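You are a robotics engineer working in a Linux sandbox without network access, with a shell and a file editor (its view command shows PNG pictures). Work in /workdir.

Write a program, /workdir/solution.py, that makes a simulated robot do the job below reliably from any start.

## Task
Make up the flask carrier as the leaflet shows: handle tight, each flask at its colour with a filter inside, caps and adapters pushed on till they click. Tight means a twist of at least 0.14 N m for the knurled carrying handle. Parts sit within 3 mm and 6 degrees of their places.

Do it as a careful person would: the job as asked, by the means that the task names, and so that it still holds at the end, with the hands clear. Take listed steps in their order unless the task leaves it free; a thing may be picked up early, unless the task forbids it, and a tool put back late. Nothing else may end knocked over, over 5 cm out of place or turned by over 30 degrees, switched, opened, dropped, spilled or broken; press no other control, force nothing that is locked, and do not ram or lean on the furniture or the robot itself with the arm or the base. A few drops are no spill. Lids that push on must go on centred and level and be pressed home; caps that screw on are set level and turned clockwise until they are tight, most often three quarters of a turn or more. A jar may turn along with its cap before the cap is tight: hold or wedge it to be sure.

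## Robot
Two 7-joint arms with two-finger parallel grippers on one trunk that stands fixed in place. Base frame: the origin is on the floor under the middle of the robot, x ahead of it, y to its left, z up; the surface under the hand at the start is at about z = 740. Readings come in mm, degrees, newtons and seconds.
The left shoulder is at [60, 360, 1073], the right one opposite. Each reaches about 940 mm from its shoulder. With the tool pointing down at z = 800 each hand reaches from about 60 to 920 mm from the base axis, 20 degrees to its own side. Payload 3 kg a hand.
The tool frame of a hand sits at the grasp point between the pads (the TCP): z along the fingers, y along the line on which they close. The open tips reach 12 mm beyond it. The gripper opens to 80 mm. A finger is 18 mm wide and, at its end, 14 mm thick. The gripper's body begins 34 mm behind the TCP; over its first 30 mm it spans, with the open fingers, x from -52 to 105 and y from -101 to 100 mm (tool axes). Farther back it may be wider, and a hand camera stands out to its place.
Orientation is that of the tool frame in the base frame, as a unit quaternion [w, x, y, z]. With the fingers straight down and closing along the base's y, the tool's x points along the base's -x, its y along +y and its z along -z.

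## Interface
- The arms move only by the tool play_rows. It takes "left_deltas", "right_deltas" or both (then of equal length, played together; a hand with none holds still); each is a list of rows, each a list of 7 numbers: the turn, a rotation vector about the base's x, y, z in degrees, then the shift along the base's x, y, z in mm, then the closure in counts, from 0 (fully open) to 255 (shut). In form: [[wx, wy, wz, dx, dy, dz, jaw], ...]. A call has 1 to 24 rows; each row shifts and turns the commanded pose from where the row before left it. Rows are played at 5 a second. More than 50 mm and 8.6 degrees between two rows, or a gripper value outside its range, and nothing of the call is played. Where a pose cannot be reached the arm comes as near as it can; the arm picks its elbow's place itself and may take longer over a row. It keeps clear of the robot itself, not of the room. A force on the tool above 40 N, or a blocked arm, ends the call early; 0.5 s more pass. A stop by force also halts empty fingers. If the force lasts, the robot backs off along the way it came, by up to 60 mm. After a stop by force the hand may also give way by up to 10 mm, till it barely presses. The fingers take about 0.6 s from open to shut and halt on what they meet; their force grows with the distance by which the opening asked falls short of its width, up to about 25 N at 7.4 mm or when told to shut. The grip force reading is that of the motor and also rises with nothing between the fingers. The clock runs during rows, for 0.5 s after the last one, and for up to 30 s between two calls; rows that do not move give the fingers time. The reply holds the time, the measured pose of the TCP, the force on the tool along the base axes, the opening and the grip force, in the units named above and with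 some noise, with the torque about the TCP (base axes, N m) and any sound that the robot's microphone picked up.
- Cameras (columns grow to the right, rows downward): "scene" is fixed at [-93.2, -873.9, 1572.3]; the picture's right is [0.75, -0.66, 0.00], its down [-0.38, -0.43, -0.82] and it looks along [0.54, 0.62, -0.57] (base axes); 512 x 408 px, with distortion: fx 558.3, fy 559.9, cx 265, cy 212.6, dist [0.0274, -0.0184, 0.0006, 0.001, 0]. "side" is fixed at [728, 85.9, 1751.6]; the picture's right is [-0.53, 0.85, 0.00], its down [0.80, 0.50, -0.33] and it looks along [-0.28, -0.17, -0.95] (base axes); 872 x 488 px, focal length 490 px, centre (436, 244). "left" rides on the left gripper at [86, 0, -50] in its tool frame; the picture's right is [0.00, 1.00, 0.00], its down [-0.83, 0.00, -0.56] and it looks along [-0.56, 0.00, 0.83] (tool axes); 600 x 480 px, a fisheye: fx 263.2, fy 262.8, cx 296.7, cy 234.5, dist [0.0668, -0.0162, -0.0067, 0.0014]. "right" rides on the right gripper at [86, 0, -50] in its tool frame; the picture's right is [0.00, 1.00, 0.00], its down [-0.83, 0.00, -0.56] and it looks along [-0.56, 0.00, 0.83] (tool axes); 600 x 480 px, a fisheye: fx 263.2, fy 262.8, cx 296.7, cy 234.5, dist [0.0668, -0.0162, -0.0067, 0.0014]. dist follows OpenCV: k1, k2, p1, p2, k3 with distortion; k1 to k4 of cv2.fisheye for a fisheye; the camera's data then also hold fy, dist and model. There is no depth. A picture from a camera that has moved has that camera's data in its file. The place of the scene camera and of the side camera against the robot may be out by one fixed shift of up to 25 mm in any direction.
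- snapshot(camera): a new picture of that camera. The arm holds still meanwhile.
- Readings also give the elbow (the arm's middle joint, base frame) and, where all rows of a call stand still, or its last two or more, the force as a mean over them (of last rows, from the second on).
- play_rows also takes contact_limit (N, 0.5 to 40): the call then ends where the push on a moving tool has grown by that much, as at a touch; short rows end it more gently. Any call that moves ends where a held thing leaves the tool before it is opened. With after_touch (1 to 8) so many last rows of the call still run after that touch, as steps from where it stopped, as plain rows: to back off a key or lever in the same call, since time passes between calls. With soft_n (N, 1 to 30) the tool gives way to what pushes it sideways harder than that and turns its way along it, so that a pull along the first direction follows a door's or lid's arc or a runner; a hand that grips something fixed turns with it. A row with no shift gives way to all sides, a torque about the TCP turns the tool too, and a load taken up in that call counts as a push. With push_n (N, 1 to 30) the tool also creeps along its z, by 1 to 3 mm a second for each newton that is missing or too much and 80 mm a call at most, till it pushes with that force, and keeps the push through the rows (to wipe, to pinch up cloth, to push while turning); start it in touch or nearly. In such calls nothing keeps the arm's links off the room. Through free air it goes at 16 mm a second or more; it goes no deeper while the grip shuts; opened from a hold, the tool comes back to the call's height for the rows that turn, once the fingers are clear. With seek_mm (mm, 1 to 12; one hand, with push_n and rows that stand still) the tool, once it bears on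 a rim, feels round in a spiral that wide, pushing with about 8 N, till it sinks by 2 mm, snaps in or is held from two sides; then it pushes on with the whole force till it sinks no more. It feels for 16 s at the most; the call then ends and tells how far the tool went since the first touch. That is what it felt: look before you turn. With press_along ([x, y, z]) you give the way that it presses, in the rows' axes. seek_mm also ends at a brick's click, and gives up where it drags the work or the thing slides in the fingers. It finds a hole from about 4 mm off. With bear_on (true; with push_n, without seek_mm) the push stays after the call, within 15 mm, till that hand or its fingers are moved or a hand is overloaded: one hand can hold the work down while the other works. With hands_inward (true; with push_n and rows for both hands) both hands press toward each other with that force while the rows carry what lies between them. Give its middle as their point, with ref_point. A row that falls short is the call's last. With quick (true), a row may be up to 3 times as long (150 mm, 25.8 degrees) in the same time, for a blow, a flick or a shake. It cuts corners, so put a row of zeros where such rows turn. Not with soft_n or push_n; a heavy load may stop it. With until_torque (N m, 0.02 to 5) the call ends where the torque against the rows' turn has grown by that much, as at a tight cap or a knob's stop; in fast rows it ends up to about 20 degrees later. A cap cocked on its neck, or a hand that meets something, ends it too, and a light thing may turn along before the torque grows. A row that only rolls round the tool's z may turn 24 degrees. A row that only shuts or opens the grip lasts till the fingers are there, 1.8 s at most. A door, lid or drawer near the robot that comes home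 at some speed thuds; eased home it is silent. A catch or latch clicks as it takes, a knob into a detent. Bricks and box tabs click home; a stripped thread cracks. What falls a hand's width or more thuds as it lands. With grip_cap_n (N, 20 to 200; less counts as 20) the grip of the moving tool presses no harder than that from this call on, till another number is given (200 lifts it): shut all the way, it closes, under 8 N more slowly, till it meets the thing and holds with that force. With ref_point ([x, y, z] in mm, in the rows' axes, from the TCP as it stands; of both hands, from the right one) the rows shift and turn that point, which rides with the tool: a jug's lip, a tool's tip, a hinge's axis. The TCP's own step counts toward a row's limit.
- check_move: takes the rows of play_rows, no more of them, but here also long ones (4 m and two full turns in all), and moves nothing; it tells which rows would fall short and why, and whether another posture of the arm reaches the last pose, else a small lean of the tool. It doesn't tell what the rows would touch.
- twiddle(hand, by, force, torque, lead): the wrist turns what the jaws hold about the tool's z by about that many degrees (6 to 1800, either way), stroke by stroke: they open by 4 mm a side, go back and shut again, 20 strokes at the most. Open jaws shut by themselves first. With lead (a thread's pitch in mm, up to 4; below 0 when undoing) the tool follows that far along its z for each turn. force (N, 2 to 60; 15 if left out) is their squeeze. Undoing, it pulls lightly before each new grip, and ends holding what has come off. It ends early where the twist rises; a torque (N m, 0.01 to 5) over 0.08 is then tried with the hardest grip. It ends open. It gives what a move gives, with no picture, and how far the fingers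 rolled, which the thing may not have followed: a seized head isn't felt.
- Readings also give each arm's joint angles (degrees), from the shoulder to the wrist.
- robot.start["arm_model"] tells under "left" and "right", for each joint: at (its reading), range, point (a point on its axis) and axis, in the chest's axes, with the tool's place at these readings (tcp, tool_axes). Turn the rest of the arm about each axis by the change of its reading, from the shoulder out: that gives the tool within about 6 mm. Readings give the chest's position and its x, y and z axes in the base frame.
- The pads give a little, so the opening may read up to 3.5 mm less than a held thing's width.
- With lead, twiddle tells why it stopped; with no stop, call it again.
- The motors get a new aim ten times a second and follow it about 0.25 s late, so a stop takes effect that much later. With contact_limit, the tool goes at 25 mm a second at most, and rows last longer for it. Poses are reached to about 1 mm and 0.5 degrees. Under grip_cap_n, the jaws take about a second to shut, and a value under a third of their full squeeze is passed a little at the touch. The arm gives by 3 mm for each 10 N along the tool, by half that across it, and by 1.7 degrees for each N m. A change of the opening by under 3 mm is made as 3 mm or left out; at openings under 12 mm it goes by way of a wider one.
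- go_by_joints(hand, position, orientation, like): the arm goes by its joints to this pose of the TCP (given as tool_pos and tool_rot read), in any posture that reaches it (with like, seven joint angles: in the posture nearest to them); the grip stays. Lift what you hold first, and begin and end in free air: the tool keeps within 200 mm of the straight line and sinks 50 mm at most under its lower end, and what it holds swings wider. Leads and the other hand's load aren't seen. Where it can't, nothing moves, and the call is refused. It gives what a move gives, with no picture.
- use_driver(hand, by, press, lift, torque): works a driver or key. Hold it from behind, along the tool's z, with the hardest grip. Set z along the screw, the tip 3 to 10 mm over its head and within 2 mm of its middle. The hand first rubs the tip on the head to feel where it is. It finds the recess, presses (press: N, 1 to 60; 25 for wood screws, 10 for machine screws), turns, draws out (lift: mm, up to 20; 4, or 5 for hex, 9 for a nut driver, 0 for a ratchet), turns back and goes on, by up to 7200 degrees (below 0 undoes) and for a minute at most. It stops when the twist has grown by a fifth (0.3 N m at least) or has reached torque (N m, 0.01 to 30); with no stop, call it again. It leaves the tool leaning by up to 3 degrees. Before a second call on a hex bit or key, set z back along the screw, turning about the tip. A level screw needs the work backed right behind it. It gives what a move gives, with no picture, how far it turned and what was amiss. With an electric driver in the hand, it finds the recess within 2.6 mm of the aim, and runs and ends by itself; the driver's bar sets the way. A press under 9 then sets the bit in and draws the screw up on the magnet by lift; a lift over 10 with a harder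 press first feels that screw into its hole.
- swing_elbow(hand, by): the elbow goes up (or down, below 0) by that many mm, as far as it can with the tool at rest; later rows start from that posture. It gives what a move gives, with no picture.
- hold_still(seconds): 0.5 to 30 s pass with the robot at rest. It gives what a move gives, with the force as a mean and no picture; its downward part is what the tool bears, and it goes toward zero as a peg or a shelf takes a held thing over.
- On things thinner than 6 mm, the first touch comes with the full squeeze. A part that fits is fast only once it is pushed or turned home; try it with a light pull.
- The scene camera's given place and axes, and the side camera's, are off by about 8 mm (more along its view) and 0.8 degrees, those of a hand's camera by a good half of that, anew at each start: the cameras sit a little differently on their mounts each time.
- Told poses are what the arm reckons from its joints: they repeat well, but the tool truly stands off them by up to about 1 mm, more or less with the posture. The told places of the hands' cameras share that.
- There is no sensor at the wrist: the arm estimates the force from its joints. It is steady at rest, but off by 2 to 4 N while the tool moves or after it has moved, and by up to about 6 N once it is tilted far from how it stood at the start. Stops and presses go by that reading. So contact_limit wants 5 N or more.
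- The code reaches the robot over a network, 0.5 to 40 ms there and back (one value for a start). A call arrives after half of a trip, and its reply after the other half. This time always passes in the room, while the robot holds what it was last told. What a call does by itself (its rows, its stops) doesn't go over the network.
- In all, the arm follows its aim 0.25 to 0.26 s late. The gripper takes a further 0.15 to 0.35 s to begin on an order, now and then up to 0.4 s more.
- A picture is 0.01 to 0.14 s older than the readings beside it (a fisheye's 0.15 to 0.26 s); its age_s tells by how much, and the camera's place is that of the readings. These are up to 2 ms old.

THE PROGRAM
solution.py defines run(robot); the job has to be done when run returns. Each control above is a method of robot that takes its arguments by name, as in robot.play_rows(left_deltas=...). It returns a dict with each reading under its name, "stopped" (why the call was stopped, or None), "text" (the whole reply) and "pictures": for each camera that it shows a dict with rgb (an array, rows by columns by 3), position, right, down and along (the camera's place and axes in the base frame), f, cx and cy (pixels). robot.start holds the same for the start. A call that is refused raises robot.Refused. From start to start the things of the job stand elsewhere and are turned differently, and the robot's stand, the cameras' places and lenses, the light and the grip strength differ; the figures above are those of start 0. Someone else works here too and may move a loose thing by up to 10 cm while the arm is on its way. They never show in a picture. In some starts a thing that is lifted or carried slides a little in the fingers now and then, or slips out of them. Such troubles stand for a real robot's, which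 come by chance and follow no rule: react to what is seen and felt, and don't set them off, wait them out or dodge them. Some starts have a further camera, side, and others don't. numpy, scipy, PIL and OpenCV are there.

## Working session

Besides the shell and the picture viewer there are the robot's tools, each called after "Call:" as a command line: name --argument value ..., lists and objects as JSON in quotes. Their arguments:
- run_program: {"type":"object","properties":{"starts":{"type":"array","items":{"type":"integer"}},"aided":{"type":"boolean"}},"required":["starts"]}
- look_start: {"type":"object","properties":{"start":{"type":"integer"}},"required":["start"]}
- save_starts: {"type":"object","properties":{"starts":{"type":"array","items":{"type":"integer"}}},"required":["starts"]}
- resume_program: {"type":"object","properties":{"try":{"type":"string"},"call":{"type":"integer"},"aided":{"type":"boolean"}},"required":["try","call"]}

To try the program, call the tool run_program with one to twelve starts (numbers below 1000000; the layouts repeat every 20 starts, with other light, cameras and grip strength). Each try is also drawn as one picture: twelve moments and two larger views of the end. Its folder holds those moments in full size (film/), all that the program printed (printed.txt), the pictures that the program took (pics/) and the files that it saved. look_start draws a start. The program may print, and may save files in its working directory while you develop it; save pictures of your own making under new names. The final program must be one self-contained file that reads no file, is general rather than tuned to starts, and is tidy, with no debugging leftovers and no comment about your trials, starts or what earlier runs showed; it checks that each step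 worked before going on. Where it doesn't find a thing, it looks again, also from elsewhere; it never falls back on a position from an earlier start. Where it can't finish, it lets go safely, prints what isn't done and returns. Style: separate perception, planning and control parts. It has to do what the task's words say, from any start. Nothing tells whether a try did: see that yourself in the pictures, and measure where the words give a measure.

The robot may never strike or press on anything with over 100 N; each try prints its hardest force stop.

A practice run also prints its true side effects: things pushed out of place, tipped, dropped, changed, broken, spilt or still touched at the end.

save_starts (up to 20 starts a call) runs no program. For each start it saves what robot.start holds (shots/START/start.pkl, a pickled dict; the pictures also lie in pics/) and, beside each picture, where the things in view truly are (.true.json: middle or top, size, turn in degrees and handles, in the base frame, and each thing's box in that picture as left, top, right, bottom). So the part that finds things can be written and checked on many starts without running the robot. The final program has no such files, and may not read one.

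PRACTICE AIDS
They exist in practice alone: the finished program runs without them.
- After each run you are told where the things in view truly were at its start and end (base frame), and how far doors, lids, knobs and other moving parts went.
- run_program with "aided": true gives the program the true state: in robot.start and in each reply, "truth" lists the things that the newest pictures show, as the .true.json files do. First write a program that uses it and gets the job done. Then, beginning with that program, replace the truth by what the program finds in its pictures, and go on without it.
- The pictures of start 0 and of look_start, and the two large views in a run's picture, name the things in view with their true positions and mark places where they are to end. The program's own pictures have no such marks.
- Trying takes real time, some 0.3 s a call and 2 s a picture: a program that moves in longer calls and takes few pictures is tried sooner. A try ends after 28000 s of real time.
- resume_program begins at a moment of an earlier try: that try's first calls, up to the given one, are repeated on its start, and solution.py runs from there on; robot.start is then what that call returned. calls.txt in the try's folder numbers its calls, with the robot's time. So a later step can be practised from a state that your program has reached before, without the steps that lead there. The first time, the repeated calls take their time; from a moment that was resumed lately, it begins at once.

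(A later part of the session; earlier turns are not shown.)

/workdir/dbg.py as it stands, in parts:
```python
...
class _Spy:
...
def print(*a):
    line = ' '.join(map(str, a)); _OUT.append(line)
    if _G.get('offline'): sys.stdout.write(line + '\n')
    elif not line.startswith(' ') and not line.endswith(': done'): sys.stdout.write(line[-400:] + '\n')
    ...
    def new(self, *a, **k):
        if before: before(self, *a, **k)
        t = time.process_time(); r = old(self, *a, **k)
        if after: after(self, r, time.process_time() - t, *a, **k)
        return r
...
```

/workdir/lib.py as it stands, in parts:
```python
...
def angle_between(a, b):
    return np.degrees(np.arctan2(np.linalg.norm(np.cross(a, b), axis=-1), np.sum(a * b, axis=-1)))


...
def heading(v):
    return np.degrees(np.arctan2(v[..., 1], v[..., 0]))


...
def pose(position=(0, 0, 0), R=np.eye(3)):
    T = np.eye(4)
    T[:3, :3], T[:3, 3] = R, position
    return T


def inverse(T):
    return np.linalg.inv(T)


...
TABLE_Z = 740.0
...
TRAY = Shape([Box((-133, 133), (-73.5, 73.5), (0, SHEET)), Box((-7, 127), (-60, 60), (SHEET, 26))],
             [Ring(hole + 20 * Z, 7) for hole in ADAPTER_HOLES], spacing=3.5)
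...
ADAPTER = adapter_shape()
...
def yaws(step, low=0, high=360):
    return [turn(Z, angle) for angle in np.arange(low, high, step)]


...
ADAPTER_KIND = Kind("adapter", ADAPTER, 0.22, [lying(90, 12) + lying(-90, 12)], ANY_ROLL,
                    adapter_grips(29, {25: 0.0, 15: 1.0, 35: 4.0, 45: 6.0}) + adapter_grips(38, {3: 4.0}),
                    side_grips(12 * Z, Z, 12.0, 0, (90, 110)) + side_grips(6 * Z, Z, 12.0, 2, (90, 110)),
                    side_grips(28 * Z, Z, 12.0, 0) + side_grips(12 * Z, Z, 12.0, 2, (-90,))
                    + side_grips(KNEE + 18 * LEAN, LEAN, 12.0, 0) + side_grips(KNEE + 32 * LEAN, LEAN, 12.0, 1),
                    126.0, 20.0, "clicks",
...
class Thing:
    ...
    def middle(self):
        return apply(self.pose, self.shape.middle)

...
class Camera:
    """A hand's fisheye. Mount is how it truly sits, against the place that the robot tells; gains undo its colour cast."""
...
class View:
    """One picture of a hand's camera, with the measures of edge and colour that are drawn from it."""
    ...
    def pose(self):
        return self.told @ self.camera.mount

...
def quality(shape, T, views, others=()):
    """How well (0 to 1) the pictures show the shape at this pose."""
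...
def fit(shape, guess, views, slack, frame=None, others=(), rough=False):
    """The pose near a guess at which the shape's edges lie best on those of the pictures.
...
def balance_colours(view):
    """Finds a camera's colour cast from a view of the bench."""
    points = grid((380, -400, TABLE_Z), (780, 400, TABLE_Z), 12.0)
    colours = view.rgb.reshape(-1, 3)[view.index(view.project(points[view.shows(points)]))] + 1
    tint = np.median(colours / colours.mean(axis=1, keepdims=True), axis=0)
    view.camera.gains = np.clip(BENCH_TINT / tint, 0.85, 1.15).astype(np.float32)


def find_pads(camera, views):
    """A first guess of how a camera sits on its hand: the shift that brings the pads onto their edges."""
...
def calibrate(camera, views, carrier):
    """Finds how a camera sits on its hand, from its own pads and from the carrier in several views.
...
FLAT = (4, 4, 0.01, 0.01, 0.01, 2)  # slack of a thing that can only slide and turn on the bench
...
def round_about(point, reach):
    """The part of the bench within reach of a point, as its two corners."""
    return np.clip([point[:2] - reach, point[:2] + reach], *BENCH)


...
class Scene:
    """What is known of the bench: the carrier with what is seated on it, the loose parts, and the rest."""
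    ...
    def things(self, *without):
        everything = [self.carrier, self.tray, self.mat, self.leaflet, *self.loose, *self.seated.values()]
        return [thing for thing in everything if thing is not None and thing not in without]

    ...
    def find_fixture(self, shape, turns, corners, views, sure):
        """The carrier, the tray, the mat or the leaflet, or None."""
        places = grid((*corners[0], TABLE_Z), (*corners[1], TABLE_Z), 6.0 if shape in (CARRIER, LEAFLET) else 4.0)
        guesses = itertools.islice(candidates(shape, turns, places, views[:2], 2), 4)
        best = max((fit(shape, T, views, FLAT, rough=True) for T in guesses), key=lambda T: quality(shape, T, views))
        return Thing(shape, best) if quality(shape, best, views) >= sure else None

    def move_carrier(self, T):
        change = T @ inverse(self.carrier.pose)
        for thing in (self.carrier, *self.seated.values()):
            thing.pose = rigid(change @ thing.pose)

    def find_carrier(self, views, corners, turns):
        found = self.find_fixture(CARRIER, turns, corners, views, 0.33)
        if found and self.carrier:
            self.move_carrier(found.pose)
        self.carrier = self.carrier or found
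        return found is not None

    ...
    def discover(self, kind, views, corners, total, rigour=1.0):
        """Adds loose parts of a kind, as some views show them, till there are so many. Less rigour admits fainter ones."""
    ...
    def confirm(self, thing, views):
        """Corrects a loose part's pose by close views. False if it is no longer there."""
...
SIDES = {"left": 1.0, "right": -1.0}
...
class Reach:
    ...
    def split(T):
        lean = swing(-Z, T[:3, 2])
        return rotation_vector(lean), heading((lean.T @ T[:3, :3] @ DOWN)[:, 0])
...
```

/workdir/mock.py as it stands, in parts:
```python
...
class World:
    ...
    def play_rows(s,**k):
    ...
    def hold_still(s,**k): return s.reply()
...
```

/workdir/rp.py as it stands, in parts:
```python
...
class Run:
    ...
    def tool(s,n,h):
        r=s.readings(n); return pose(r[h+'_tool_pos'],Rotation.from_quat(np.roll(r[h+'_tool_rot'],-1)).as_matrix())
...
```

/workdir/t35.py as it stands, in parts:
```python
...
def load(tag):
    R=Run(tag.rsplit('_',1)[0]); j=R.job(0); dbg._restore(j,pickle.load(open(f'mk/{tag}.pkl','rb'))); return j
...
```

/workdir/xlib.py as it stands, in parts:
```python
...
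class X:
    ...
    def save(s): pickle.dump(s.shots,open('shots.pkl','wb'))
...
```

```bash
cd /workdir; python3 - <<'EOF'
from PIL import Image, ImageDraw
import glob, json
calls=[l.split() for l in open('runs/039_start517/calls.txt') if l.strip() and l.split()[0].isdigit()]
snaps=[c for c in calls if c[3]=='snapshot']
fs=sorted([f for f in glob.glob('runs/039_start517/pics/*.png') if '/000_' not in f], key=lambda f:int(f.split('/')[-1].split('_')[0]))
print(len(snaps),len(fs))
sel=[(c,f) for c,f in zip(snaps,fs) if 1000<float(c[1])<1250]
print(len(sel))
for c,f in sel:
    j=json.load(open(f[:-4]+'.json')); print(c[0],c[1],f.split('/')[-1],[round(x) for x in j['position']])
for part in range(0,len(sel),20):
    s=sel[part:part+20]
    o=Image.new('RGB',(5*400,4*320))
    for i,(c,f) in enumerate(s):
        im=Image.open(f).resize((400,320)); ImageDraw.Draw(im).text((4,4),f"{c[0]} {c[1]} {f.split('/')[-1]}",fill=(255,255,0)); o.paste(im,(i%5*400,i//5*320))
    o.save(f'o{part//20}.png')
EOF
awk '$2>1000 && $2<1215' runs/039_start517/calls.txt | awk '{printf "%s | ", $0; if (NR%7==0) print ""}'
```

```text
207 207
30
670 1002.2 714_right.png [590, -98, 899]
673 1006.4 717_right.png [571, -213, 855]
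688 1036.2 732_right.png [536, -111, 1009]
691 1039.2 735_right.png [510, -249, 996]
694 1043.3 738_right.png [447, -15, 996]
697 1076.4 742_right.png [533, -262, 863]
700 1078.0 745_right.png [532, -252, 862]
720 1108.3 765_right.png [652, -74, 1001]
721 1108.3 766_left.png [625, 159, 1022]
723 1109.8 768_right.png [652, -74, 1001]
724 1109.9 769_left.png [609, 130, 1025]
726 1111.7 771_right.png [652, -74, 1001]
737 1132.0 783_left.png [529, 66, 1010]
740 1135.0 786_left.png [502, 205, 995]
743 1139.1 789_left.png [441, -31, 996]
746 1171.0 792_left.png [382, 78, 895]
749 1174.1 795_left.png [417, 212, 857]
759 1186.5 805_left.png [412, 201, 858]
766 1198.8 813_left.png [591, 116, 960]
767 1198.9 814_right.png [702, -106, 1036]
769 1200.4 816_left.png [591, 116, 960]
770 1200.5 817_right.png [688, -85, 1017]
778 1210.6 825_right.png [661, -43, 985]
779 1210.6 826_left.png [617, 159, 992]
786 1223.8 833_right.png [606, 146, 983]
790 1227.5 837_right.png [594, 95, 1087]
797 1243.8 844_right.png [650, -75, 1001]
798 1243.8 845_left.png [623, 157, 1024]
800 1245.3 847_right.png [650, -75, 1002]
801 1245.4 848_left.png [610, 135, 1009]
669 1002.2 s play_rows | 670 1002.2 s snapshot | 671 1002.4 s check_move | 672 1006.4 s play_rows | 673 1006.4 s snapshot | 674 1014.9 s play_rows | 675 1016.4 s play_rows | 
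676 1017.8 s play_rows | 677 1019.0 s play_rows | 678 1021.1 s play_rows | 679 1023.2 s play_rows | 680 1025.4 s play_rows | 681 1027.5 s play_rows | 682 1029.3 s play_rows | 
683 1030.6 s play_rows | 684 1031.7 s play_rows | 685 1033.2 s play_rows | 686 1033.5 s check_move | 687 1036.2 s play_rows | 688 1036.2 s snapshot | 689 1036.3 s check_move | 
690 1039.2 s play_rows | 691 1039.2 s snapshot | 692 1039.4 s check_move | 693 1043.3 s play_rows | 694 1043.3 s snapshot | 695 1073.3 s check_move | 696 1076.4 s play_rows | 
697 1076.4 s snapshot | 698 1076.6 s check_move | 699 1077.9 s play_rows | 700 1078.0 s snapshot | 701 1079.0 s play_rows | 702 1080.3 s play_rows | 703 1081.2 s play_rows | 
704 1082.1 s play_rows | 705 1083.0 s play_rows | 706 1085.1 s play_rows | 707 1086.0 s play_rows | 708 1087.5 s play_rows | 709 1089.4 s play_rows | 710 1089.6 s check_move | 
711 1093.7 s play_rows | 712 1094.8 s play_rows | 713 1095.4 s check_move | 714 1100.7 s play_rows | 715 1101.8 s play_rows | 716 1102.9 s play_rows | 717 1103.0 s check_move | 
718 1107.2 s play_rows | 719 1108.3 s play_rows | 720 1108.3 s snapshot | 721 1108.3 s snapshot | 722 1109.8 s play_rows | 723 1109.8 s snapshot | 724 1109.9 s snapshot | 
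725 1111.7 s play_rows | 726 1111.7 s snapshot | 727 1112.8 s check_move | 728 1116.7 s play_rows | 729 1117.0 s check_move | 730 1120.3 s play_rows | 731 1121.6 s hold_still | 
732 1122.0 s check_move | 733 1127.3 s play_rows | 734 1128.6 s play_rows | 735 1128.7 s check_move | 736 1132.0 s play_rows | 737 1132.0 s snapshot | 738 1132.1 s check_move | 
739 1135.0 s play_rows | 740 1135.0 s snapshot | 741 1135.2 s check_move | 742 1139.1 s play_rows | 743 1139.1 s snapshot | 744 1169.1 s check_move | 745 1171.0 s play_rows | 
746 1171.0 s snapshot | 747 1171.1 s check_move | 748 1174.0 s play_rows | 749 1174.1 s snapshot | 750 1175.9 s play_rows | 751 1177.2 s play_rows | 752 1178.1 s play_rows | 
753 1179.0 s play_rows | 754 1180.0 s play_rows | 755 1182.0 s play_rows | 756 1182.9 s play_rows | 757 1184.6 s play_rows | 758 1186.5 s play_rows | 759 1186.5 s snapshot | 
760 1187.0 s check_move | 761 1191.4 s play_rows | 762 1191.5 s check_move | 763 1196.8 s play_rows | 764 1197.5 s play_rows | 765 1198.8 s play_rows | 766 1198.8 s snapshot | 
767 1198.9 s snapshot | 768 1200.4 s play_rows | 769 1200.4 s snapshot | 770 1200.5 s snapshot | 771 1201.6 s play_rows | 772 1202.9 s play_rows | 773 1204.9 s play_rows | 
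774 1205.8 s play_rows | 775 1207.3 s play_rows | 776 1209.0 s play_rows | 777 1210.6 s play_rows | 778 1210.6 s snapshot | 779 1210.6 s snapshot | 780 1212.4 s play_rows | 
781 1212.5 s check_move | 
```

View /workdir/o0.png

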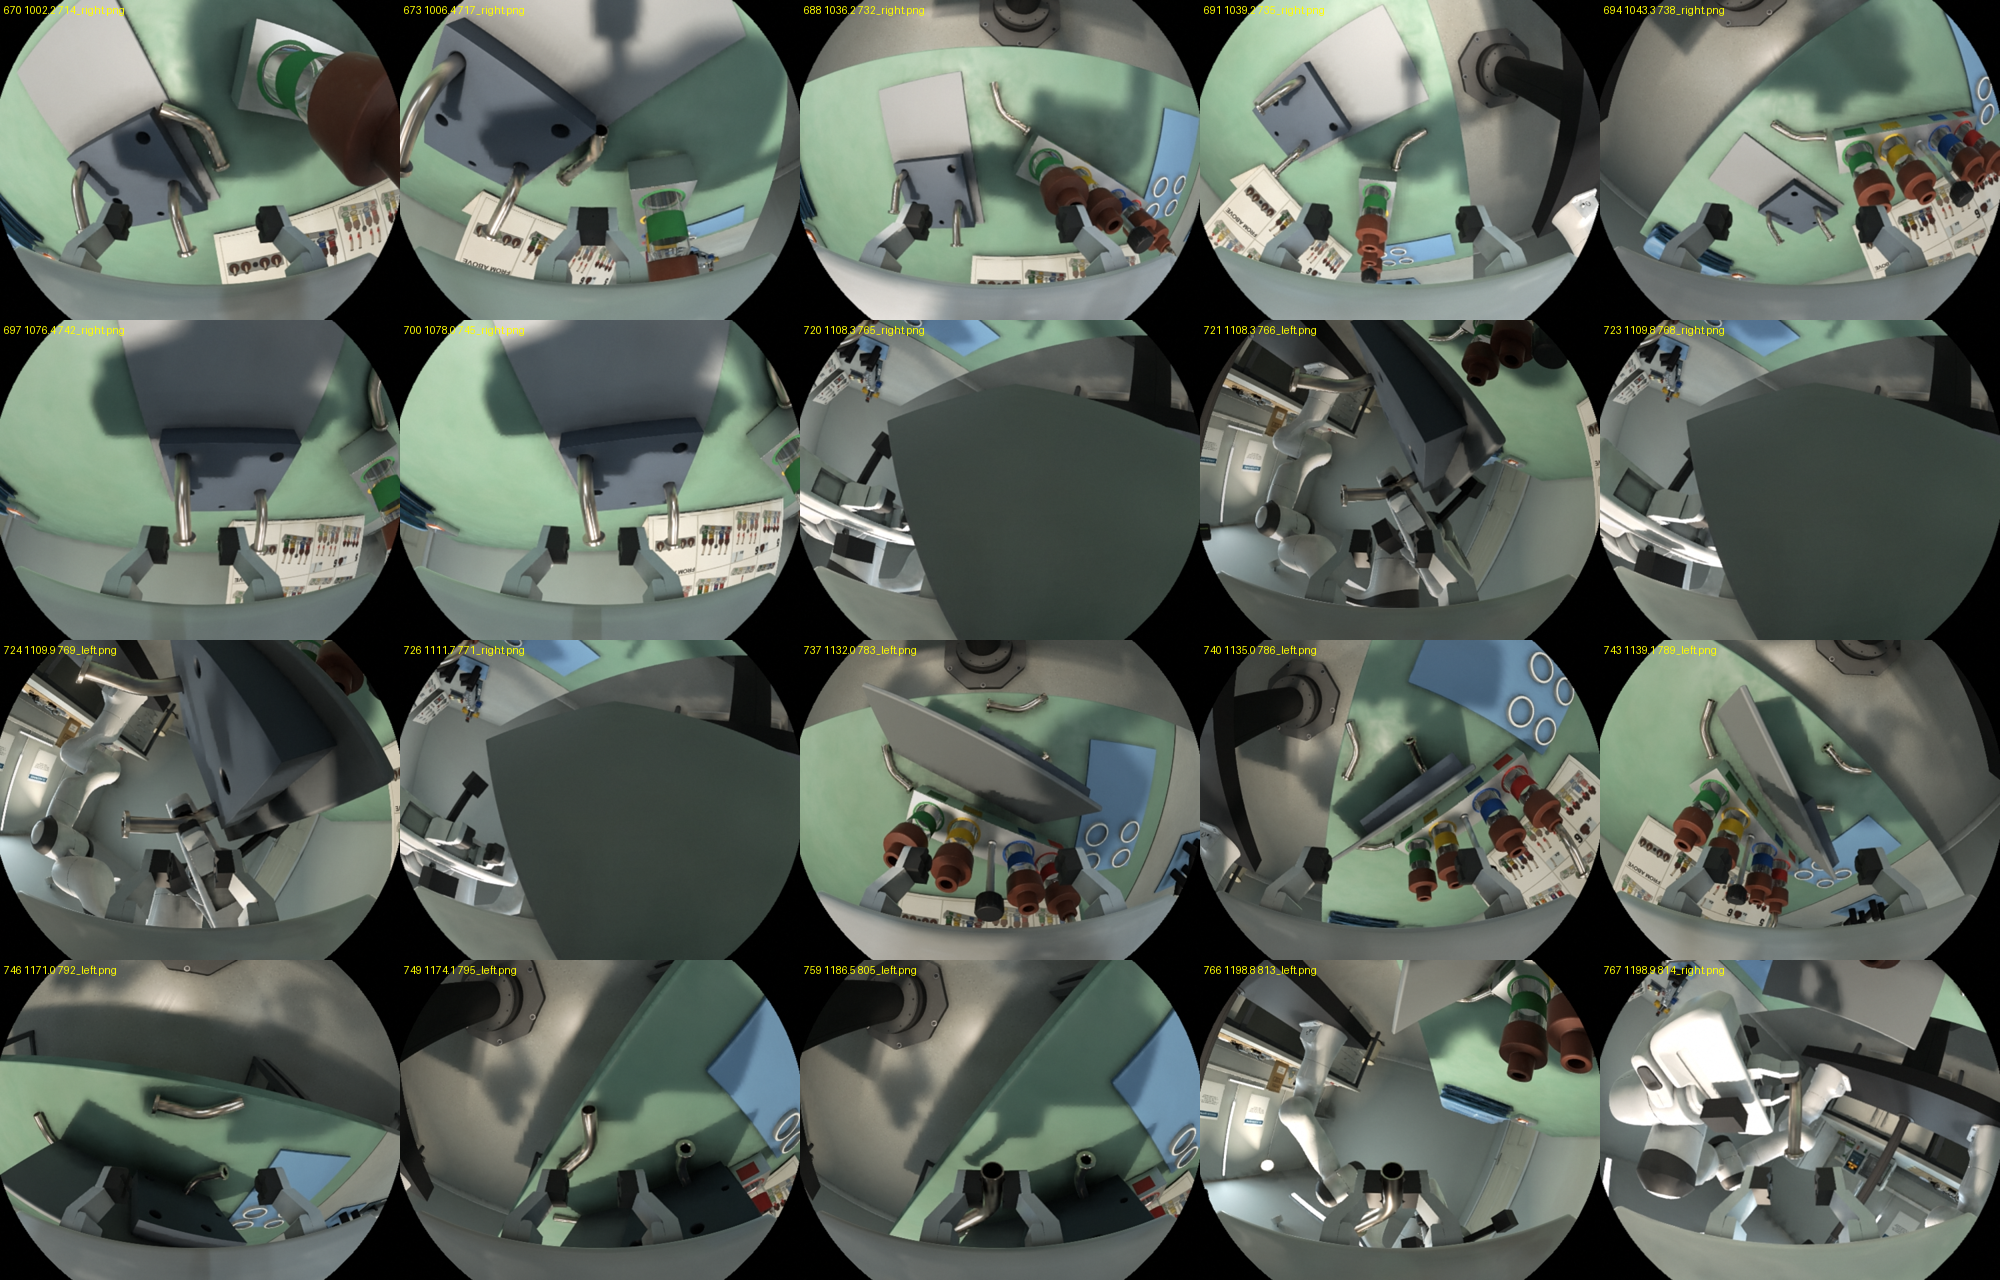

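```bash
cd /workdir; cat rp.py | head -60; cat runs/039_start517/pics/742_right.json; grep -nE "TRAY|ADAPTER_HOLES|HANDLE_HOLE|HAND_CAMERA_AT" src/b_models.py; sed -n '/^class Thing/,/^$/p;' src/b_models.py | head -40; grep -n "in_hole" src/*.py | cut -c1-170
```

```text
"""offline helpers: R=Run('013'); R.view(n); R.job(i); python rp.py 013 -> replay"""
import sys, glob, pickle, os
import dbg
from dbg import *
from dv import crop, whole, ortho, mosaic, label
import dv
for _n in ('visible_contour',): setattr(dv,_n,getattr(dbg,_n))
np.set_printoptions(precision=1,suppress=True,linewidth=170)
from builtins import print
class Refused(Exception): pass
class Run:
    def __init__(s,name):
        s.dir=sorted(glob.glob(f'/workdir/runs/{name}*'))[0]; d=pickle.load(open(s.dir+'/log.pkl','rb')); vars(s).update(d)
        for h in SIDES: s.start['pictures'][h]['rgb']=s.start_rgb[h]
        s.snaps=[s.base+i+1 for i,e in enumerate(s.log) if e[0]=='snapshot']
        files=[f for f in sorted(glob.glob(s.dir+'/pics/*.png'),key=lambda f:int(os.path.basename(f).split('_')[0])) if not os.path.basename(f).startswith('000')]
        s.files=dict(zip(s.snaps,files[-len(s.snaps):])); s.Refused=Refused; s.i=0
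        s.cams={h:Camera(s.start['pictures'][h]) for h in SIDES}
        if s.states:
            for h,a in dbg._loads(s.states[-1][2])['arms'].items(): s.cams[h].mount=a['mount']; s.cams[h].gains=a.get('gains',s.cams[h].gains)
            if 'gains' not in a and not s.base:
                for h in SIDES: balance_colours(s.view(next(n for n in s.snaps if s.entry(n)[1]['camera']==h)))
    def entry(s,n): return s.log[n-1-s.base]
    def reply(s,n):
        name,k,r=s.entry(n)
        if isinstance(r,str): raise Refused(r)
        if name=='snapshot':
            c=k['camera']; r=dict(r,pictures={c:dict(r['pictures'][c],rgb=cv2.imread(s.files[n])[:,:,::-1].copy())})
        return r
    def readings(s,n):
        while n>s.base and (s.entry(n)[0] in ('snapshot','check_move') or isinstance(s.entry(n)[2],str)): n-=1
        return s.entry(n)[2] if n>s.base else s.start
    def tool(s,n,h):
        r=s.readings(n); return pose(r[h+'_tool_pos'],Rotation.from_quat(np.roll(r[h+'_tool_rot'],-1)).as_matrix())
    def view(s,n):
        h=s.entry(n)[1]['camera']; r=s.reply(n); p=r['pictures'][h]
        v=View(s.cams[h],p,s.tool(n,h),s.readings(n)[h+'_gripper_width']); v.raw=p['rgb']; v.name=n; v.truth=r.get('truth'); v.hand=h; return v
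    def job(s,i):
        j=Job(s); dbg._restore(j,s.states[i][2]); s.i=s.states[i][0]-s.base; j.link.readings=s.readings(s.states[i][0]); return j
    def __getattr__(s,name):
        if name.startswith('_'): raise AttributeError(name)
        def f(**k):
            s.i+=1; n=s.base+s.i
            if s.i>len(s.log) or s.entry(n)[0]!=name: raise SystemExit(f'diverged at {n}: {name}')
            return s.reply(n)
        return f
    def replay(s,i=None):
        dbg._G['offline']=True
        if i is not None:
            dbg.RESUME=(os.path.basename(s.dir),i); s.i=s.states[i][0]-s.base; s.start={**s.start,**{k:v for k,v in s.readings(s.states[i][0]).items() if k!='pictures'}}
        dbg.run(s)
if __name__=='__main__':
    Run(sys.argv[1]).replay(int(sys.argv[2]) if len(sys.argv)>2 else None)
{"position": [532.6, -262.1, 862.6], "right": [-0.082, 0.9966, 0.0034], "down": [0.5735, 0.0444, 0.8181], "along": [0.8151, 0.0691, -0.5752], "f": 263.2, "cx": 296.7, "cy": 234.5, "fy": 262.8, "dist": [0.0668, -0.0162, -0.0067, 0.0014], "model": "fisheye", "age_s": 0.206}157:ADAPTER_HOLES = [np.array((x, y, SHEET)) for x in (11.0, 73.0) for y in (-42.0, 42.0)]  # their floors, on the tray
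158:HANDLE_HOLE = np.array((112.0, 0.0, 12.0))
159:TRAY = Shape([Box((-133, 133), (-73.5, 73.5), (0, SHEET)), Box((-7, 127), (-60, 60), (SHEET, 26))],
160:             [Ring(hole + 20 * Z, 7) for hole in ADAPTER_HOLES], spacing=3.5)
180:HAND_CAMERA_AT = np.array([86.0, 0.0, -50.0])
class Thing:
    shape: Shape
    pose: np.ndarray
    kind: Kind = None
    in_hole: bool = False  # it stands in one of the holes of the tray's block
    moves: int = 0  # how often it has been laid down to be taken anew

src/b_models.py:339:    in_hole: bool = False  # it stands in one of the holes of the tray's block
src/b_models.py:357:        return self.kind.sure * (0.6 if self.in_hole else 1.0)
src/d_scene.py:116:    def _standing_in_holes(self, kind):
src/d_scene.py:123:            yield Thing(kind.shape, self.tray.pose @ guess, kind, in_hole=True)
src/d_scene.py:128:        if thing.in_hole:
src/d_scene.py:131:        if thing.kind is ADAPTER_KIND and not thing.in_hole:
src/d_scene.py:154:        solid = [other for other in self.things(thing, self.mat) if not (thing.in_hole and other is self.tray)]
src/d_scene.py:168:            elif merit >= 0.4 * thing.sure and not thing.in_hole:
src/d_scene.py:174:            guesses = self._lying_about(kind, turns, views, corners) if turns else self._standing_in_holes(kind)
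src/d_scene.py:182:                    admit(merit, thing, rigour if thing.in_hole else 1.0 if turns is UPRIGHT else PLAIN)
src/e_planning.py:296:            cramped = kind.presses and not thing.in_hole and not self.lies_open(thing, 0 * Z)
src/e_planning.py:317:        if thing.kind is not ADAPTER_KIND or thing.in_hole:
src/g_job.py:212:            out = shifted(arm.pose, 24 * (thing.pose[:3, 2] if thing.in_hole else Z))
src/g_job.py:213:            thing.in_hole = False
src/z_debug.py:105:    for t in [job.scene.carrier] + job.scene.loose: print('      ', t.kind.name if t.kind else 'carrier', 'hole' * t.in_hole, _err(t))
```

```bash
cd /workdir; sed -n '/^class Grip/,$p' src/b_models.py | head -150; grep -n -A12 "^TRAY" src/b_models.py | head -40; sed -n '/    def plan(self/,/    def urgency/p' src/e_planning.py
```

```text
class Grip:
    """A way to pinch a part round one of its axes. Tilt 0 takes it from above, 90 from the side."""
    point: np.ndarray  # on that axis, between the pads
    axis: np.ndarray
    width: float
    tilt: float
    cost: float
    spins: tuple = tuple(range(0, 360, 15))  # round the axis; at 0 the fingers close along the part's x
    depth: float = 0.0  # how far beyond the TCP the point lies
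    plays: tuple = (18, 12, 7)  # by how much the fingers may open wider than the part
    squares: bool = False  # the pads span a bend of the part, so that it cannot roll between them

    def tools(self, T=np.eye(4)):
        """The tool's poses on a part at this pose. Where there are several spins, x is taken to point upward."""
        frame = T[:3, :3] @ swing(Z, self.axis)
        start = heading(frame[2] if abs(frame[2, 2]) < 0.998 else frame[0]) if len(self.spins) > 1 else 0.0
        turns = [frame @ turn(Z, start + spin + 90) @ turn(Y, -self.tilt) @ DOWN for spin in self.spins]
        return [pose(apply(T, self.point) - self.depth * R[:, 2], R) for R in turns]


@dataclass(frozen=True, eq=False)
class Press(Grip):
    """The shut fingertips, set from above on a lying part to slide it along the bench."""
    radius: float = 0.0  # of the part at the point

    def tools(self, T=np.eye(4)):
        return super().tools(pose(apply(T, self.point) - self.point + (self.radius + 1.5 + tip_drop(self.tilt)) * Z))


def tip_drop(tilt):
    """How far below the TCP the fingertips end."""
    return 12 * np.cos(np.radians(tilt)) + 9 * abs(np.sin(np.radians(tilt)))


def top_grips(floor, width, tilts, **options):
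    """Grips from above whose fingertips end at the height of the floor."""
    return [Grip((floor + tip_drop(tilt)) * Z, Z, width, tilt, cost, **options) for tilt, cost in tilts.items()]


def adapter_grips(floor, leans):
    """Grips on an adapter's upright end that lean away from its flange. With a tilt below 0 the camera is over the flange."""
    return [grip for lean, cost in leans.items() for tilts, spin in (({lean: cost}, 0), ({-lean: cost + 3}, 180))
            for grip in top_grips(floor, 12.0, tilts, spins=(spin,), squares=lean < 30)]


def side_grips(point, axis, width, cost, tilts=(90, 70, 110, -90, -70, -110), depths=(0, 4, 6, 7.5)):
    """Grips across an axis. With a tilt above 0 the hand's camera is on the side of the axis's start."""
    rolls = tuple(base + roll for base in (90, 270) for roll in range(-30, 31, 10))
    return [Grip(point, axis, width, tilt, cost + depth / 2 + abs(abs(tilt) - 90) / 8, rolls, depth)
            for tilt in tilts for depth in depths]


def presses(point, radius, cost):
    return [Press(point, Z, 0.0, tilt, cost + abs(tilt) / 10, tuple(range(0, 360, 20)), plays=(1,), radius=radius)
            for tilt in (0, 4, -4, 15, -15, 30, -30)]


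@dataclass(frozen=True, eq=False)
class Kind:
    """A sort of part: how it looks and lies, how it may be held, and how it sits on the carrier."""
    name: str
    shape: Shape
    sure: float  # the quality from which it counts as seen
    rests: list  # groups of orientations in which it lies as a rule, the likeliest first
    tumbles: list  # the orientations that it may have after a fall or a push
    seating_grips: list  # with these it can be put in its place
    passing_grips: list  # these leave room for the other hand to take it in a seating grip
    moving_grips: list  # with these it can only be moved into the open
    seat: float  # height of its origin over the bench when in place
    entry: float  # how far above that it first meets what takes it
    fastening: str  # "rests", "clicks" or "screws"
    spare: float = 0.0  # it is let go this far above its seat
    soft: bool = False  # it goes oval between the pads
    presses: list = ()  # with these it can be slid out of a place that is too narrow for a grip

    @property
    def grips(self):
        return self.seating_grips + self.passing_grips + self.moving_grips


LEANS = {0: 0.0, 12: 0.6, -12: 0.8, 25: 1.5, -25: 2.0, 35: 3.0, -35: 4.0, 45: 5.0, -45: 6.0}
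UPRIGHT = [np.eye(3)]
ANY_TILT = [R for tilt in range(20, 170, 20) for R in lying(tilt, 18)] + [DOWN]
ANY_ROLL = [R @ turn(Y, tilt) @ roll @ turn(X, 22.5)
            for R in yaws(15, 0, 180) for tilt in range(54, 127, 18) for roll in yaws(30)]
HANDLE_KIND = Kind("handle", HANDLE, 0.24, [lying(86, 6)], ANY_TILT, top_grips(120, 29.5, {0: 0.0}),
                   side_grips(85 * Z, Z, 9.5, 1) + side_grips(60 * Z, Z, 9.5, 2),
                   side_grips(132 * Z, Z, 29.5, 1), 22.0, 14.0, "screws",
                   presses=presses(90 * Z, 4.8, 0) + presses(55 * Z, 4.8, 1) + presses(132 * Z, 14.5, 1))
FLASK_KINDS = {colour: Kind(colour + " flask", shape, 0.22, [UPRIGHT, lying(90, 10)], ANY_TILT, top_grips(94, 30.5, LEANS),
                            side_grips(45 * Z, Z, 39.5, 1) + side_grips(25 * Z, Z, 39.5, 2),
                            side_grips(70 * Z, Z, 39.5, 1), 8.0, 28.0, "rests", 0.5)
               for colour, shape in FLASKS.items()}
FILTER_KIND = Kind("filter", FILTER, 0.38, [UPRIGHT, lying(90, 20)], ANY_TILT,
                   top_grips(5.5, 29.0, {0: 0.0, 12: 1.5, -12: 1.5, 25: 3.0, -25: 3.0, 45: 6.0, -45: 6.0})
                   + top_grips(9.0, 29.0, {0: 8.0, 25: 10.0}),
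                   side_grips(9 * Z, Z, 29.0, 1) + [Grip(1 * Z, Z, 28.0, 180, 1.0)], [], 106.5, 7.5, "rests", 2.5)
CAP_KIND = Kind("cap", CAP, 0.25, [UPRIGHT, lying(90, 15)], ANY_TILT, top_grips(28, 23.0, LEANS),
                side_grips(12 * Z, Z, 47.0, 1), side_grips(37 * Z, Z, 23.0, 1), 100.0, 21.5, "clicks", soft=True)
ADAPTER_KIND = Kind("adapter", ADAPTER, 0.22, [lying(90, 12) + lying(-90, 12)], ANY_ROLL,
                    adapter_grips(29, {25: 0.0, 15: 1.0, 35: 4.0, 45: 6.0}) + adapter_grips(38, {3: 4.0}),
                    side_grips(12 * Z, Z, 12.0, 0, (90, 110)) + side_grips(6 * Z, Z, 12.0, 2, (90, 110)),
                    side_grips(28 * Z, Z, 12.0, 0) + side_grips(12 * Z, Z, 12.0, 2, (-90,))
                    + side_grips(KNEE + 18 * LEAN, LEAN, 12.0, 0) + side_grips(KNEE + 32 * LEAN, LEAN, 12.0, 1),
                    126.0, 20.0, "clicks",
                    presses=presses(KNEE + 2 * (LEAN - Z), 6.0, 0) + presses(25 * Z, 6.0, 2) + presses(KNEE + 22 * LEAN, 6.0, 2))


def toppled(shape, T, surface):
    """The pose at which a shape comes to rest from a given one. Surface gives the height of what is under some points."""
    for most in np.geomspace(14, 0.7, 14):
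        points = apply(T, shape.skin)
        centre = points.mean(axis=0)
        levers = np.radians(points - centre)
        rises = np.column_stack([np.ones(len(points)), levers[:, 1], -levers[:, 0]])
        step = linprog([1, 0, 0], -rises, points[:, 2] - surface(points), bounds=[(None, None)] + [(-most, most)] * 2).x
        T = pose(centre + step[0] * Z, turn((*step[1:], 0), 1.0)) @ pose(-centre) @ T
    return T


def resting_on(shape, R, place):
    """The pose at which a shape, turned as given, lies on a level surface with its middle over a place on it."""
    return pose(place - (R @ shape.middle) * (1, 1, 0) - (shape.skin @ R[2]).min() * Z, R)


@dataclass(eq=False)
class Thing:
    shape: Shape
    pose: np.ndarray
    kind: Kind = None
    in_hole: bool = False  # it stands in one of the holes of the tray's block
    moves: int = 0  # how often it has been laid down to be taken anew

    @property
    def middle(self):
        return apply(self.pose, self.shape.middle)

    @property
    def skin(self):
        return apply(self.pose, self.shape.skin)

    @property
    def tilt(self):
        return angle_between(self.pose[:3, 2], Z)

    @property
    def sure(self):
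        """The quality from which a loose part counts as seen; less is needed where it has but one way to stand."""
        return self.kind.sure * (0.6 if self.in_hole else 1.0)

159:TRAY = Shape([Box((-133, 133), (-73.5, 73.5), (0, SHEET)), Box((-7, 127), (-60, 60), (SHEET, 26))],
160-             [Ring(hole + 20 * Z, 7) for hole in ADAPTER_HOLES], spacing=3.5)
161-MAT = Shape([Box((-134, 134), (-79, 79), (0, SHEET))],
162-            marks=[("mat", grid((-120, -70, SHEET), (120, 70, SHEET), 35.0))], spacing=4.0)
163-LEAFLET = Shape([Box((0, 297), (-210, 210), (-3, 0))], marks=[("warm", grid((15, -195, 0), (150, 195, 0), 26.0))],
164-                spacing=6.0)
165-HANDLE = Shape([Rod(0, 14, 3.8), Rod(14, 18, 7.8), Rod(18, 123, 4.8, None, (False, False)),
166-                Rod(123, 143.5, 12.8), Rod(125, 141.5, 14.5, None, (False, False))],
167-               marks=[band("black", 14.5, (128, 138)), band("black", 8, [143.5])])
168-FLASKS = {colour: flask_shape(colour) for colour in COLOURS}
169-FILTER = Shape([Rod(0.2, 7, 12.2, None, (True, False)), Rod(7, 15, 15)], [Ring(15, 10.4)],
170-               [band("white", 13, [15]), band("white", 13, [7])], spacing=2.5)
171-CAP = Shape([Rod(0, 26.5, 23.6), Rod(26.5, 45.3, 11.6)], [Ring(45.3, 6.8)],
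    def plan(self, thing, seatable, sides=tuple(SIDES), present=None, final=False):
        """The grasp that best brings a loose part on toward its place, or None.

        The part may go there straight or by way of the other hand. Unless final, it may also be laid in the open to be
        taken anew, go to the other hand and back, or be slid out of a narrow place.
        """
        kind, best, most = thing.kind, None, np.inf
        every_grip, passing_grips = dict.fromkeys(kind.grips, 0.0), dict.fromkeys(kind.passing_grips, 0.0)

        def can_hand_over(grasp):
            return self.handing(grasp.side, thing, inverse(grasp.tool) @ thing.pose, grasp.grip, seatable[other(grasp.side)])

        def can_hand_twice(grasp):
            held = inverse(grasp.tool) @ thing.pose
            return self.handing(grasp.side, thing, held, grasp.grip, passing_grips if seatable[grasp.side] else {})

        def can_move(grasp):
            return self.setting_down(grasp.side, thing, inverse(grasp.tool) @ thing.pose, grasp.grip, seatable)

        def can_slide(grasp):
            return self.sliding(grasp.side, thing, grasp.tool)

        def can_loosen(grasp):
            return self.loosening(grasp.side, thing, grasp.tool, 20.0)

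        def can_nudge(grasp):
            return self.loosening(grasp.side, thing, grasp.tool)

        ways = [(0.0, side, seatable[side], None, 1, AT_EASE) for side in sides]
        ways += [(HANDING_COST + min(seatable[other(side)].values()), side, passing_grips, can_hand_over, 20, AT_EASE)
                 for side in sides if seatable[other(side)]]
        if not final:
            cramped = kind.presses and not thing.in_hole and not self.lies_open(thing, 0 * Z)
            presses = dict.fromkeys(kind.presses if cramped else (), 0.0)
            later = min([*seatable["left"].values(), *seatable["right"].values()], default=0.0) + AGAIN_COST * thing.moves
            detours = [(MOVING_COST, every_grip, can_move, 6, AT_EASE),
                       (HANDING_TWICE_COST, every_grip, can_hand_twice, 12, AT_EASE),
                       (SLIDING_COST, presses, can_slide, 30, AT_A_STRETCH),
                       (VAGUE_COST, every_grip, None, 1, AT_A_STRETCH),
                       (VAGUE_COST + 10, presses, can_loosen, 30, AT_A_STRETCH),
                       (VAGUE_COST + 70, presses, can_nudge, 30, AT_A_STRETCH)]
            ways += [(cost + later, side, *how) for cost, *how in detours for side in sides]
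        for detour, side, grips, works, tries, least in ways:
            grasps = self.grasps(side, thing, grips, present, least, most - detour)
            for grasp in itertools.islice(grasps, tries * (detour < most)):
                if works is None or works(grasp) is not None:
                    grasp.cost += detour
                    best, most = grasp, grasp.cost
                    break
        return best

    def urgency(self, thing):
```

```bash
cd /workdir; cat > off.py <<'EOF'
import glob, json, os
from lib import *
np.set_printoptions(precision=1,suppress=True,linewidth=170)
s34,c34=np.sin(np.radians(34)),np.cos(np.radians(34))
M=pose((86,0,-50),np.column_stack([[0,1,0],[-c34,0,-s34],[-s34,0,c34]]))
class Off:
    def __init__(s,d):
        s.d=f'/workdir/runs/{d}'
        calls=[l.split() for l in open(s.d+'/calls.txt') if l.strip() and l.split()[0].isdigit()]
        s.snaps=[int(c[0]) for c in calls if c[3]=='snapshot']
        fs=sorted([f for f in glob.glob(s.d+'/pics/*.png') if '/000_' not in f], key=lambda f:int(os.path.basename(f).split('_')[0]))
        s.files=dict(zip(s.snaps,fs)); s.cams={h:Camera(s.pic(s.d+f'/pics/000_{h}.png')) for h in SIDES}
    def pic(s,f):
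        p=json.load(open(f[:-4]+'.json')); p['rgb']=cv2.imread(f)[:,:,::-1].copy(); return p
    def hand(s,n): return 'left' if 'left' in os.path.basename(s.files[n]) else 'right'
    def view(s,n,opening=80.0,h=None):
        f=s.files[n] if n else s.d+f'/pics/000_{h}.png'; p=s.pic(f); h=h or s.hand(n)
        told=pose(p['position'],Rotation.from_matrix(np.column_stack([p['right'],p['down'],p['along']])).as_matrix())
        v=View(s.cams[h],p,told@inverse(M),opening); v.raw=p['rgb']; v.name=n; return v
    def survey(s,h='right'):
        ns=[n for n in s.snaps if s.hand(n)==h][:9]
        sc=Scene(); ov=s.view(ns[0]); find_pads(s.cams[h],[ov,s.view(0,h=h)]); balance_colours(ov)
        sc.find_carrier([ov],np.array([[380,-230],[780,230]]),yaws(4))
        views=[s.view(n) for n in ns[1:5]]
        sc.move_carrier(calibrate(s.cams[h],[ov]+views,sc.carrier.pose))
        c=sc.carrier.pose[:3,3]; aside=np.array([c[0]+10,0.8*c[1]-270,TABLE_Z])
        sc.tray=sc.find_fixture(TRAY,yaws(2.5,-20,21),round_about(aside,130),views[-3:]+[ov],0.33)
        s.stock=views[-3:]+[ov]+[s.view(n) for n in ns[5:9]]
        return sc
EOF
cat > t60.py <<'EOF'
from off import *
o=Off('039_start517'); sc=o.survey()
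def P(T): return f"{T[:3,3]} yaw {heading(T[:3,0]):.1f} tilt {angle_between(T[:3,2],Z):.1f} axis {T[:3,2].round(2).tolist()}"
print('tray',P(sc.tray.pose), o.cams['right'].mount[:3,3])
sc.discover(ADAPTER_KIND,o.stock,round_about(sc.tray.pose[:3,3],210),4)
for t in sc.loose: print(t.in_hole,P(t.pose),t.middle)
for ns in ([670],[673],[688],[691],[694],[697],[700],[697,700]):
    vs=[o.view(n,80 if n not in (697,700) else 30) for n in ns]
    T=fit(TRAY,sc.tray.pose,vs,(10,10,.01,.01,.01,6),rough=True); T=fit(TRAY,T,vs,FLAT)
    print(ns,P(T),'q',round(quality(TRAY,T,vs),2),'old q',round(quality(TRAY,sc.tray.pose,vs),2),'tool',vs[0].tool[:3,3], vs[0].tool[:3,2].round(2).tolist())
th=min([t for t in sc.loose if t.in_hole],key=lambda t:t.middle[1])
for vs in ([o.view(697,30)],[o.view(700,30)]):
    print(sc.confirm(th,vs),P(th.pose),th.middle,round(quality(ADAPTER,th.pose,vs,sc.things(th)),2))
import pickle
EOF
time python3 t60.py
```

```text
tray [ 635.  -210.9  740. ] yaw 3.9 tilt 0.0 axis [0.0, 0.0, 1.0] [ 2.1  1.9 -2.9]
True [ 648.4 -252.2  746.3] yaw -85.7 tilt 4.1 axis [0.07, 0.0, 1.0] [ 669.1 -250.8  788.9]
True [ 703.7 -163.9  746.3] yaw -86.5 tilt 4.0 axis [0.07, 0.0, 1.0] [ 724.3 -162.7  789. ]
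False [ 627.4 -146.9  754.3] yaw 102.1 tilt 101.4 axis [0.69, 0.7, -0.2] [ 670.4 -127.2  750.5]
False [ 795.5 -314.4  745. ] yaw -7.1 tilt 79.8 axis [-0.43, 0.89, 0.18] [ 791.7 -267.2  748.3]
[670] [ 635.8 -211.1  740. ] yaw 3.9 tilt 0.0 axis [-0.0, 0.0, 1.0] q 0.71 old q 0.63 tool [ 670.6 -127.6  849. ] [0.0, -0.0, -1.0]
[673] [ 635.  -209.9  740. ] yaw 3.9 tilt 0.0 axis [0.0, 0.0, 1.0] q 0.66 old q 0.53 tool [ 633.7 -139.8  829.2] [0.17, 0.2, -0.96]
[688] [ 632.  -222.1  740. ] yaw 6.9 tilt 0.0 axis [-0.0, -0.0, 1.0] q 0.74 old q 0.12 tool [ 604.3 -110.4  936.4] [-0.29, -0.0, -0.96]
[691] [ 630.8 -223.   740. ] yaw 6.8 tilt 0.0 axis [0.0, -0.0, 1.0] q 0.74 old q 0.16 tool [ 539.8 -168.2  945.8] [-0.0, 0.0, -1.0]
[694] [ 631.6 -222.1  740. ] yaw 6.9 tilt 0.0 axis [0.0, 0.0, 1.0] q 0.81 old q 0.14 tool [512.6 -70.5 946.7] [0.01, -0.0, -1.0]
[697] [ 632.3 -223.1  740. ] yaw 7.2 tilt 0.0 axis [-0.0, -0.0, 1.0] q 0.56 old q 0.19 tool [ 630.4 -254.   846.5] [0.36, 0.03, -0.93]
[700] [ 632.6 -223.4  740. ] yaw 7.3 tilt 0.0 axis [-0.0, -0.0, 1.0] q 0.54 old q 0.16 tool [ 629.7 -256.1  846.5] [0.36, 0.01, -0.93]
[697, 700] [ 632.4 -223.2  740. ] yaw 7.2 tilt 0.0 axis [-0.0, -0.0, 1.0] q 0.54 old q 0.18 tool [ 630.4 -254.   846.5] [0.36, 0.03, -0.93]
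True [ 648.3 -253.2  746.2] yaw -93.6 tilt 4.7 axis [0.07, -0.04, 1.0] [ 669.  -256.1  788.8] 0.18
True [ 648.2 -253.9  746.2] yaw -92.6 tilt 4.9 axis [0.07, -0.05, 1.0] [ 668.7 -257.   788.8] 0.18
real	0m41.805s
user	0m41.688s
sys	0m0.196s
```

```bash
cd /workdir; cat > solution.py <<'EOF'
def run(robot):
    def show(tag, r):
        print(tag, {k: r[k] for k in r if k.startswith('right_') and any(w in k for w in ('pos', 'force', 'torque', 'width'))}, r.get('stopped'), r.get('heard'))
    show('start', robot.start)
    robot.snapshot(camera='right')
    show('still', robot.hold_still(seconds=1.0))
    show('down', robot.play_rows(right_deltas=[[0, 0, 0, 0, 0, -10, 255]] * 3 + [[0] * 6 + [255]] * 2))
    robot.snapshot(camera='right')
    show('in', robot.play_rows(right_deltas=[[0, 0, 0, -1.7 / 3, 1.2 / 3, -8, 255]] * 3 + [[0] * 6 + [255]] * 2, contact_limit=8))
    show('open', robot.play_rows(right_deltas=[[0] * 6 + [160]] * 3))
    show('back', robot.play_rows(right_deltas=[[0, 0, 0, -21.6 / 3, 0, 56 / 3, 160]] * 3 + [[0] * 6 + [160]] * 2))
    robot.snapshot(camera='right')
EOF
```

```text
(no output)
```

Call:
resume_program --try "039_start517" --call 709 --aided false

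```text
start 517: the program ran to its end; ended at 1098 s after 8 calls; force stops 0; side effects: none; picture: runs/040_start517/film.png
truly, at the start (base frame, mm): flask carrier middle [673.0, 59.0, 758.0], turned -116.0 degrees; red-taped flask middle [838.0, 387.0, 793.0], turned -21.0 degrees; white filter insert middle [529.0, -183.0, 753.0], turned -86.0 degrees; blue-taped flask middle [686.0, 342.0, 799.0], turned -90.0 degrees; white filter insert middle [534.0, -254.0, 753.0], turned -86.0 degrees; yellow-taped flask middle [752.0, 258.0, 799.0], turned -90.0 degrees; white filter insert middle [596.0, -151.0, 753.0], turned -112.0 degrees; green-taped flask middle [686.0, 258.0, 799.0], turned -90.0 degrees; white filter insert middle [607.0, -294.0, 752.0], turned -84.0 degrees; knurled carrying handle middle [748.0, -203.0, 824.0], turned -86.0 degrees; brown rubber cap middle [547.0, 392.0, 767.0], turned 27.0 degrees; angled steel adapter middle [669.0, -126.0, 753.0], turned 106.0 degrees; brown rubber cap middle [548.0, 258.0, 769.0], turned -90.0 degrees; angled steel adapter middle [669.0, -251.0, 790.0], turned -86.0 degrees; brown rubber cap middle [616.0, 342.0, 769.0], turned -90.0 degrees; angled steel adapter middle [725.0, -163.0, 790.0], turned -86.0 degrees
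truly, at the end (base frame, mm): flask carrier middle [673.0, 59.0, 758.0], turned -116.0 degrees; red-taped flask middle [722.0, 156.0, 801.0], turned -3.0 degrees; white filter insert middle [722.0, 156.0, 854.0], turned -26.0 degrees; blue-taped flask middle [694.0, 103.0, 801.0], turned -160.0 degrees; white filter insert middle [694.0, 103.0, 854.0], turned -112.0 degrees; yellow-taped flask middle [652.0, 16.0, 801.0], turned -57.0 degrees; white filter insert middle [653.0, 16.0, 854.0], turned -94.0 degrees; green-taped flask middle [625.0, -38.0, 801.0], turned -42.0 degrees; white filter insert middle [625.0, -38.0, 854.0], turned -142.0 degrees; knurled carrying handle middle [673.0, 59.0, 834.0], turned -71.0 degrees; brown rubber cap middle [625.0, -38.0, 863.0], turned -46.0 degrees; angled steel adapter middle [547.0, -90.0, 749.0], turned 113.0 degrees; brown rubber cap middle [722.0, 156.0, 863.0], turned -71.0 degrees; angled steel adapter middle [669.0, -253.0, 790.0], turned -89.0 degrees; brown rubber cap middle [694.0, 103.0, 863.0], turned -177.0 degrees; angled steel adapter middle [730.0, -169.0, 790.0], turned -89.0 degrees
start {'right_tool_pos': [652.7, -257.0, 843.5], 'right_wrist_force': [-1.7, -0.9, -8.3], 'right_torque': [-0.23, -0.16, -0.06], 'right_gripper_width': 12.1, 'right_finger_force': 30.4} None None
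still {'right_tool_pos': [652.7, -257.0, 843.4], 'right_wrist_force': [-1.8, -0.9, -8.1], 'right_mean force': [-1.69, -0.86, -8.29], 'right_torque': [-0.23, -0.15, -0.07], 'right_gripper_width': 12.1, 'right_finger_force': 30.7} None None
down {'right_tool_pos': [652.4, -257.2, 813.1], 'right_wrist_force': [-0.9, 0.1, -6.1], 'right_mean force': [-0.74, -0.28, -6.41], 'right_torque': [-0.42, 0.06, -0.17], 'right_gripper_width': 12.1, 'right_finger_force': 31.4} None None
in {'right_tool_pos': [650.9, -255.9, 791.1], 'right_wrist_force': [0.1, -1.4, -0.9], 'right_mean force': [-0.26, -1.46, -0.95], 'right_torque': [-0.21, -0.14, -0.04], 'right_gripper_width': 12.1, 'right_finger_force': 31.7} None None
open {'right_tool_pos': [650.8, -255.6, 790.9], 'right_wrist_force': [-0.2, -1.5, -1.2], 'right_mean force': [-0.21, -1.4, -1.36], 'right_torque': [-0.04, 0.01, -0.04], 'right_gripper_width': 30.0, 'right_finger_force': 0.0} None None
back {'right_tool_pos': [629.1, -255.6, 845.7], 'right_wrist_force': [-1.4, -1.8, -1.0], 'right_mean force': [-1.38, -1.61, -0.74], 'right_torque': [0.11, -0.16, -0.06], 'right_gripper_width': 30.0, 'right_finger_force': 0.1} None None
```

```bash
cd /workdir; cp final_039.py solution.py; cat > t61.py <<'EOF'
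import pickle, glob, numpy as np
rows=[]
for d in sorted(glob.glob('runs/0[23]*/log.pkl')):
    try: L=pickle.load(open(d,'rb'))['log']
    except Exception as e: continue
    for i,(n,k,r) in enumerate(L):
        if n!='play_rows' or not isinstance(r,dict) or i<4: continue
        h='left' if 'left_deltas' in k else 'right'; R=np.array(k[h+'_deltas'])
        s=R[:,3:6].sum(0)
        if 52<s[2]<55 and np.hypot(*s[:2])<3 and len(R) in (6,7,8) and R[0,6]==255 and L[i-1][0]=='play_rows' and isinstance(L[i-1][2],dict):
            prev=L[i-1][2]; p2=L[i-2][2]; p3=L[i-3][2]
            if not isinstance(p2,dict) or not isinstance(p3,dict) or h+'_wrist_force' not in p2: continue
            w=r[h+'_gripper_width']; z=prev[h+'_tool_pos'][2]
            kind='adapterhole' if 9<w<14 and 775<z<800 else 'handle' if 26<w<32 and z>870 else 'other'
            # reference: readings at 28 mm before the creep
            j=i-1
            while j>0 and 'contact_limit' not in L[j][1]: j-=1
            ref=L[j-1][2]
            if not isinstance(ref,dict) or h+'_wrist_force' not in ref: continue
            rows.append((kind,r[h+'_wrist_force'][2],ref[h+'_wrist_force'][2],prev[h+'_wrist_force'][2],d))
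for kind in ('adapterhole','handle','other'):
    a=np.array([x[1:4] for x in rows if x[0]==kind])
    print(kind,len(a),'abs',np.percentile(a[:,0],[0,2,50,98,100]).round(1),'vs before',np.percentile(a[:,0]-a[:,1],[0,2,50,98,100]).round(1))
EOF
python3 t61.py; ls runs/040_start517/pics
```

```text
adapterhole 129 abs [-4.2 -3.3 -0.9  1.9  2. ] vs before [-3.9 -3.2 -1.1  1.1  1.6]
handle 53 abs [-3.7 -3.6 -1.4  0.4  0.6] vs before [-4.1 -4.1 -1.6  0.3  0.8]
other 662 abs [-4.4 -3.5 -0.8  1.4  3.3] vs before [-4.8 -3.4 -0.9  1.3  2.2]
756_right.json
756_right.png
759_right.json
759_right.png
763_right.json
763_right.png
```

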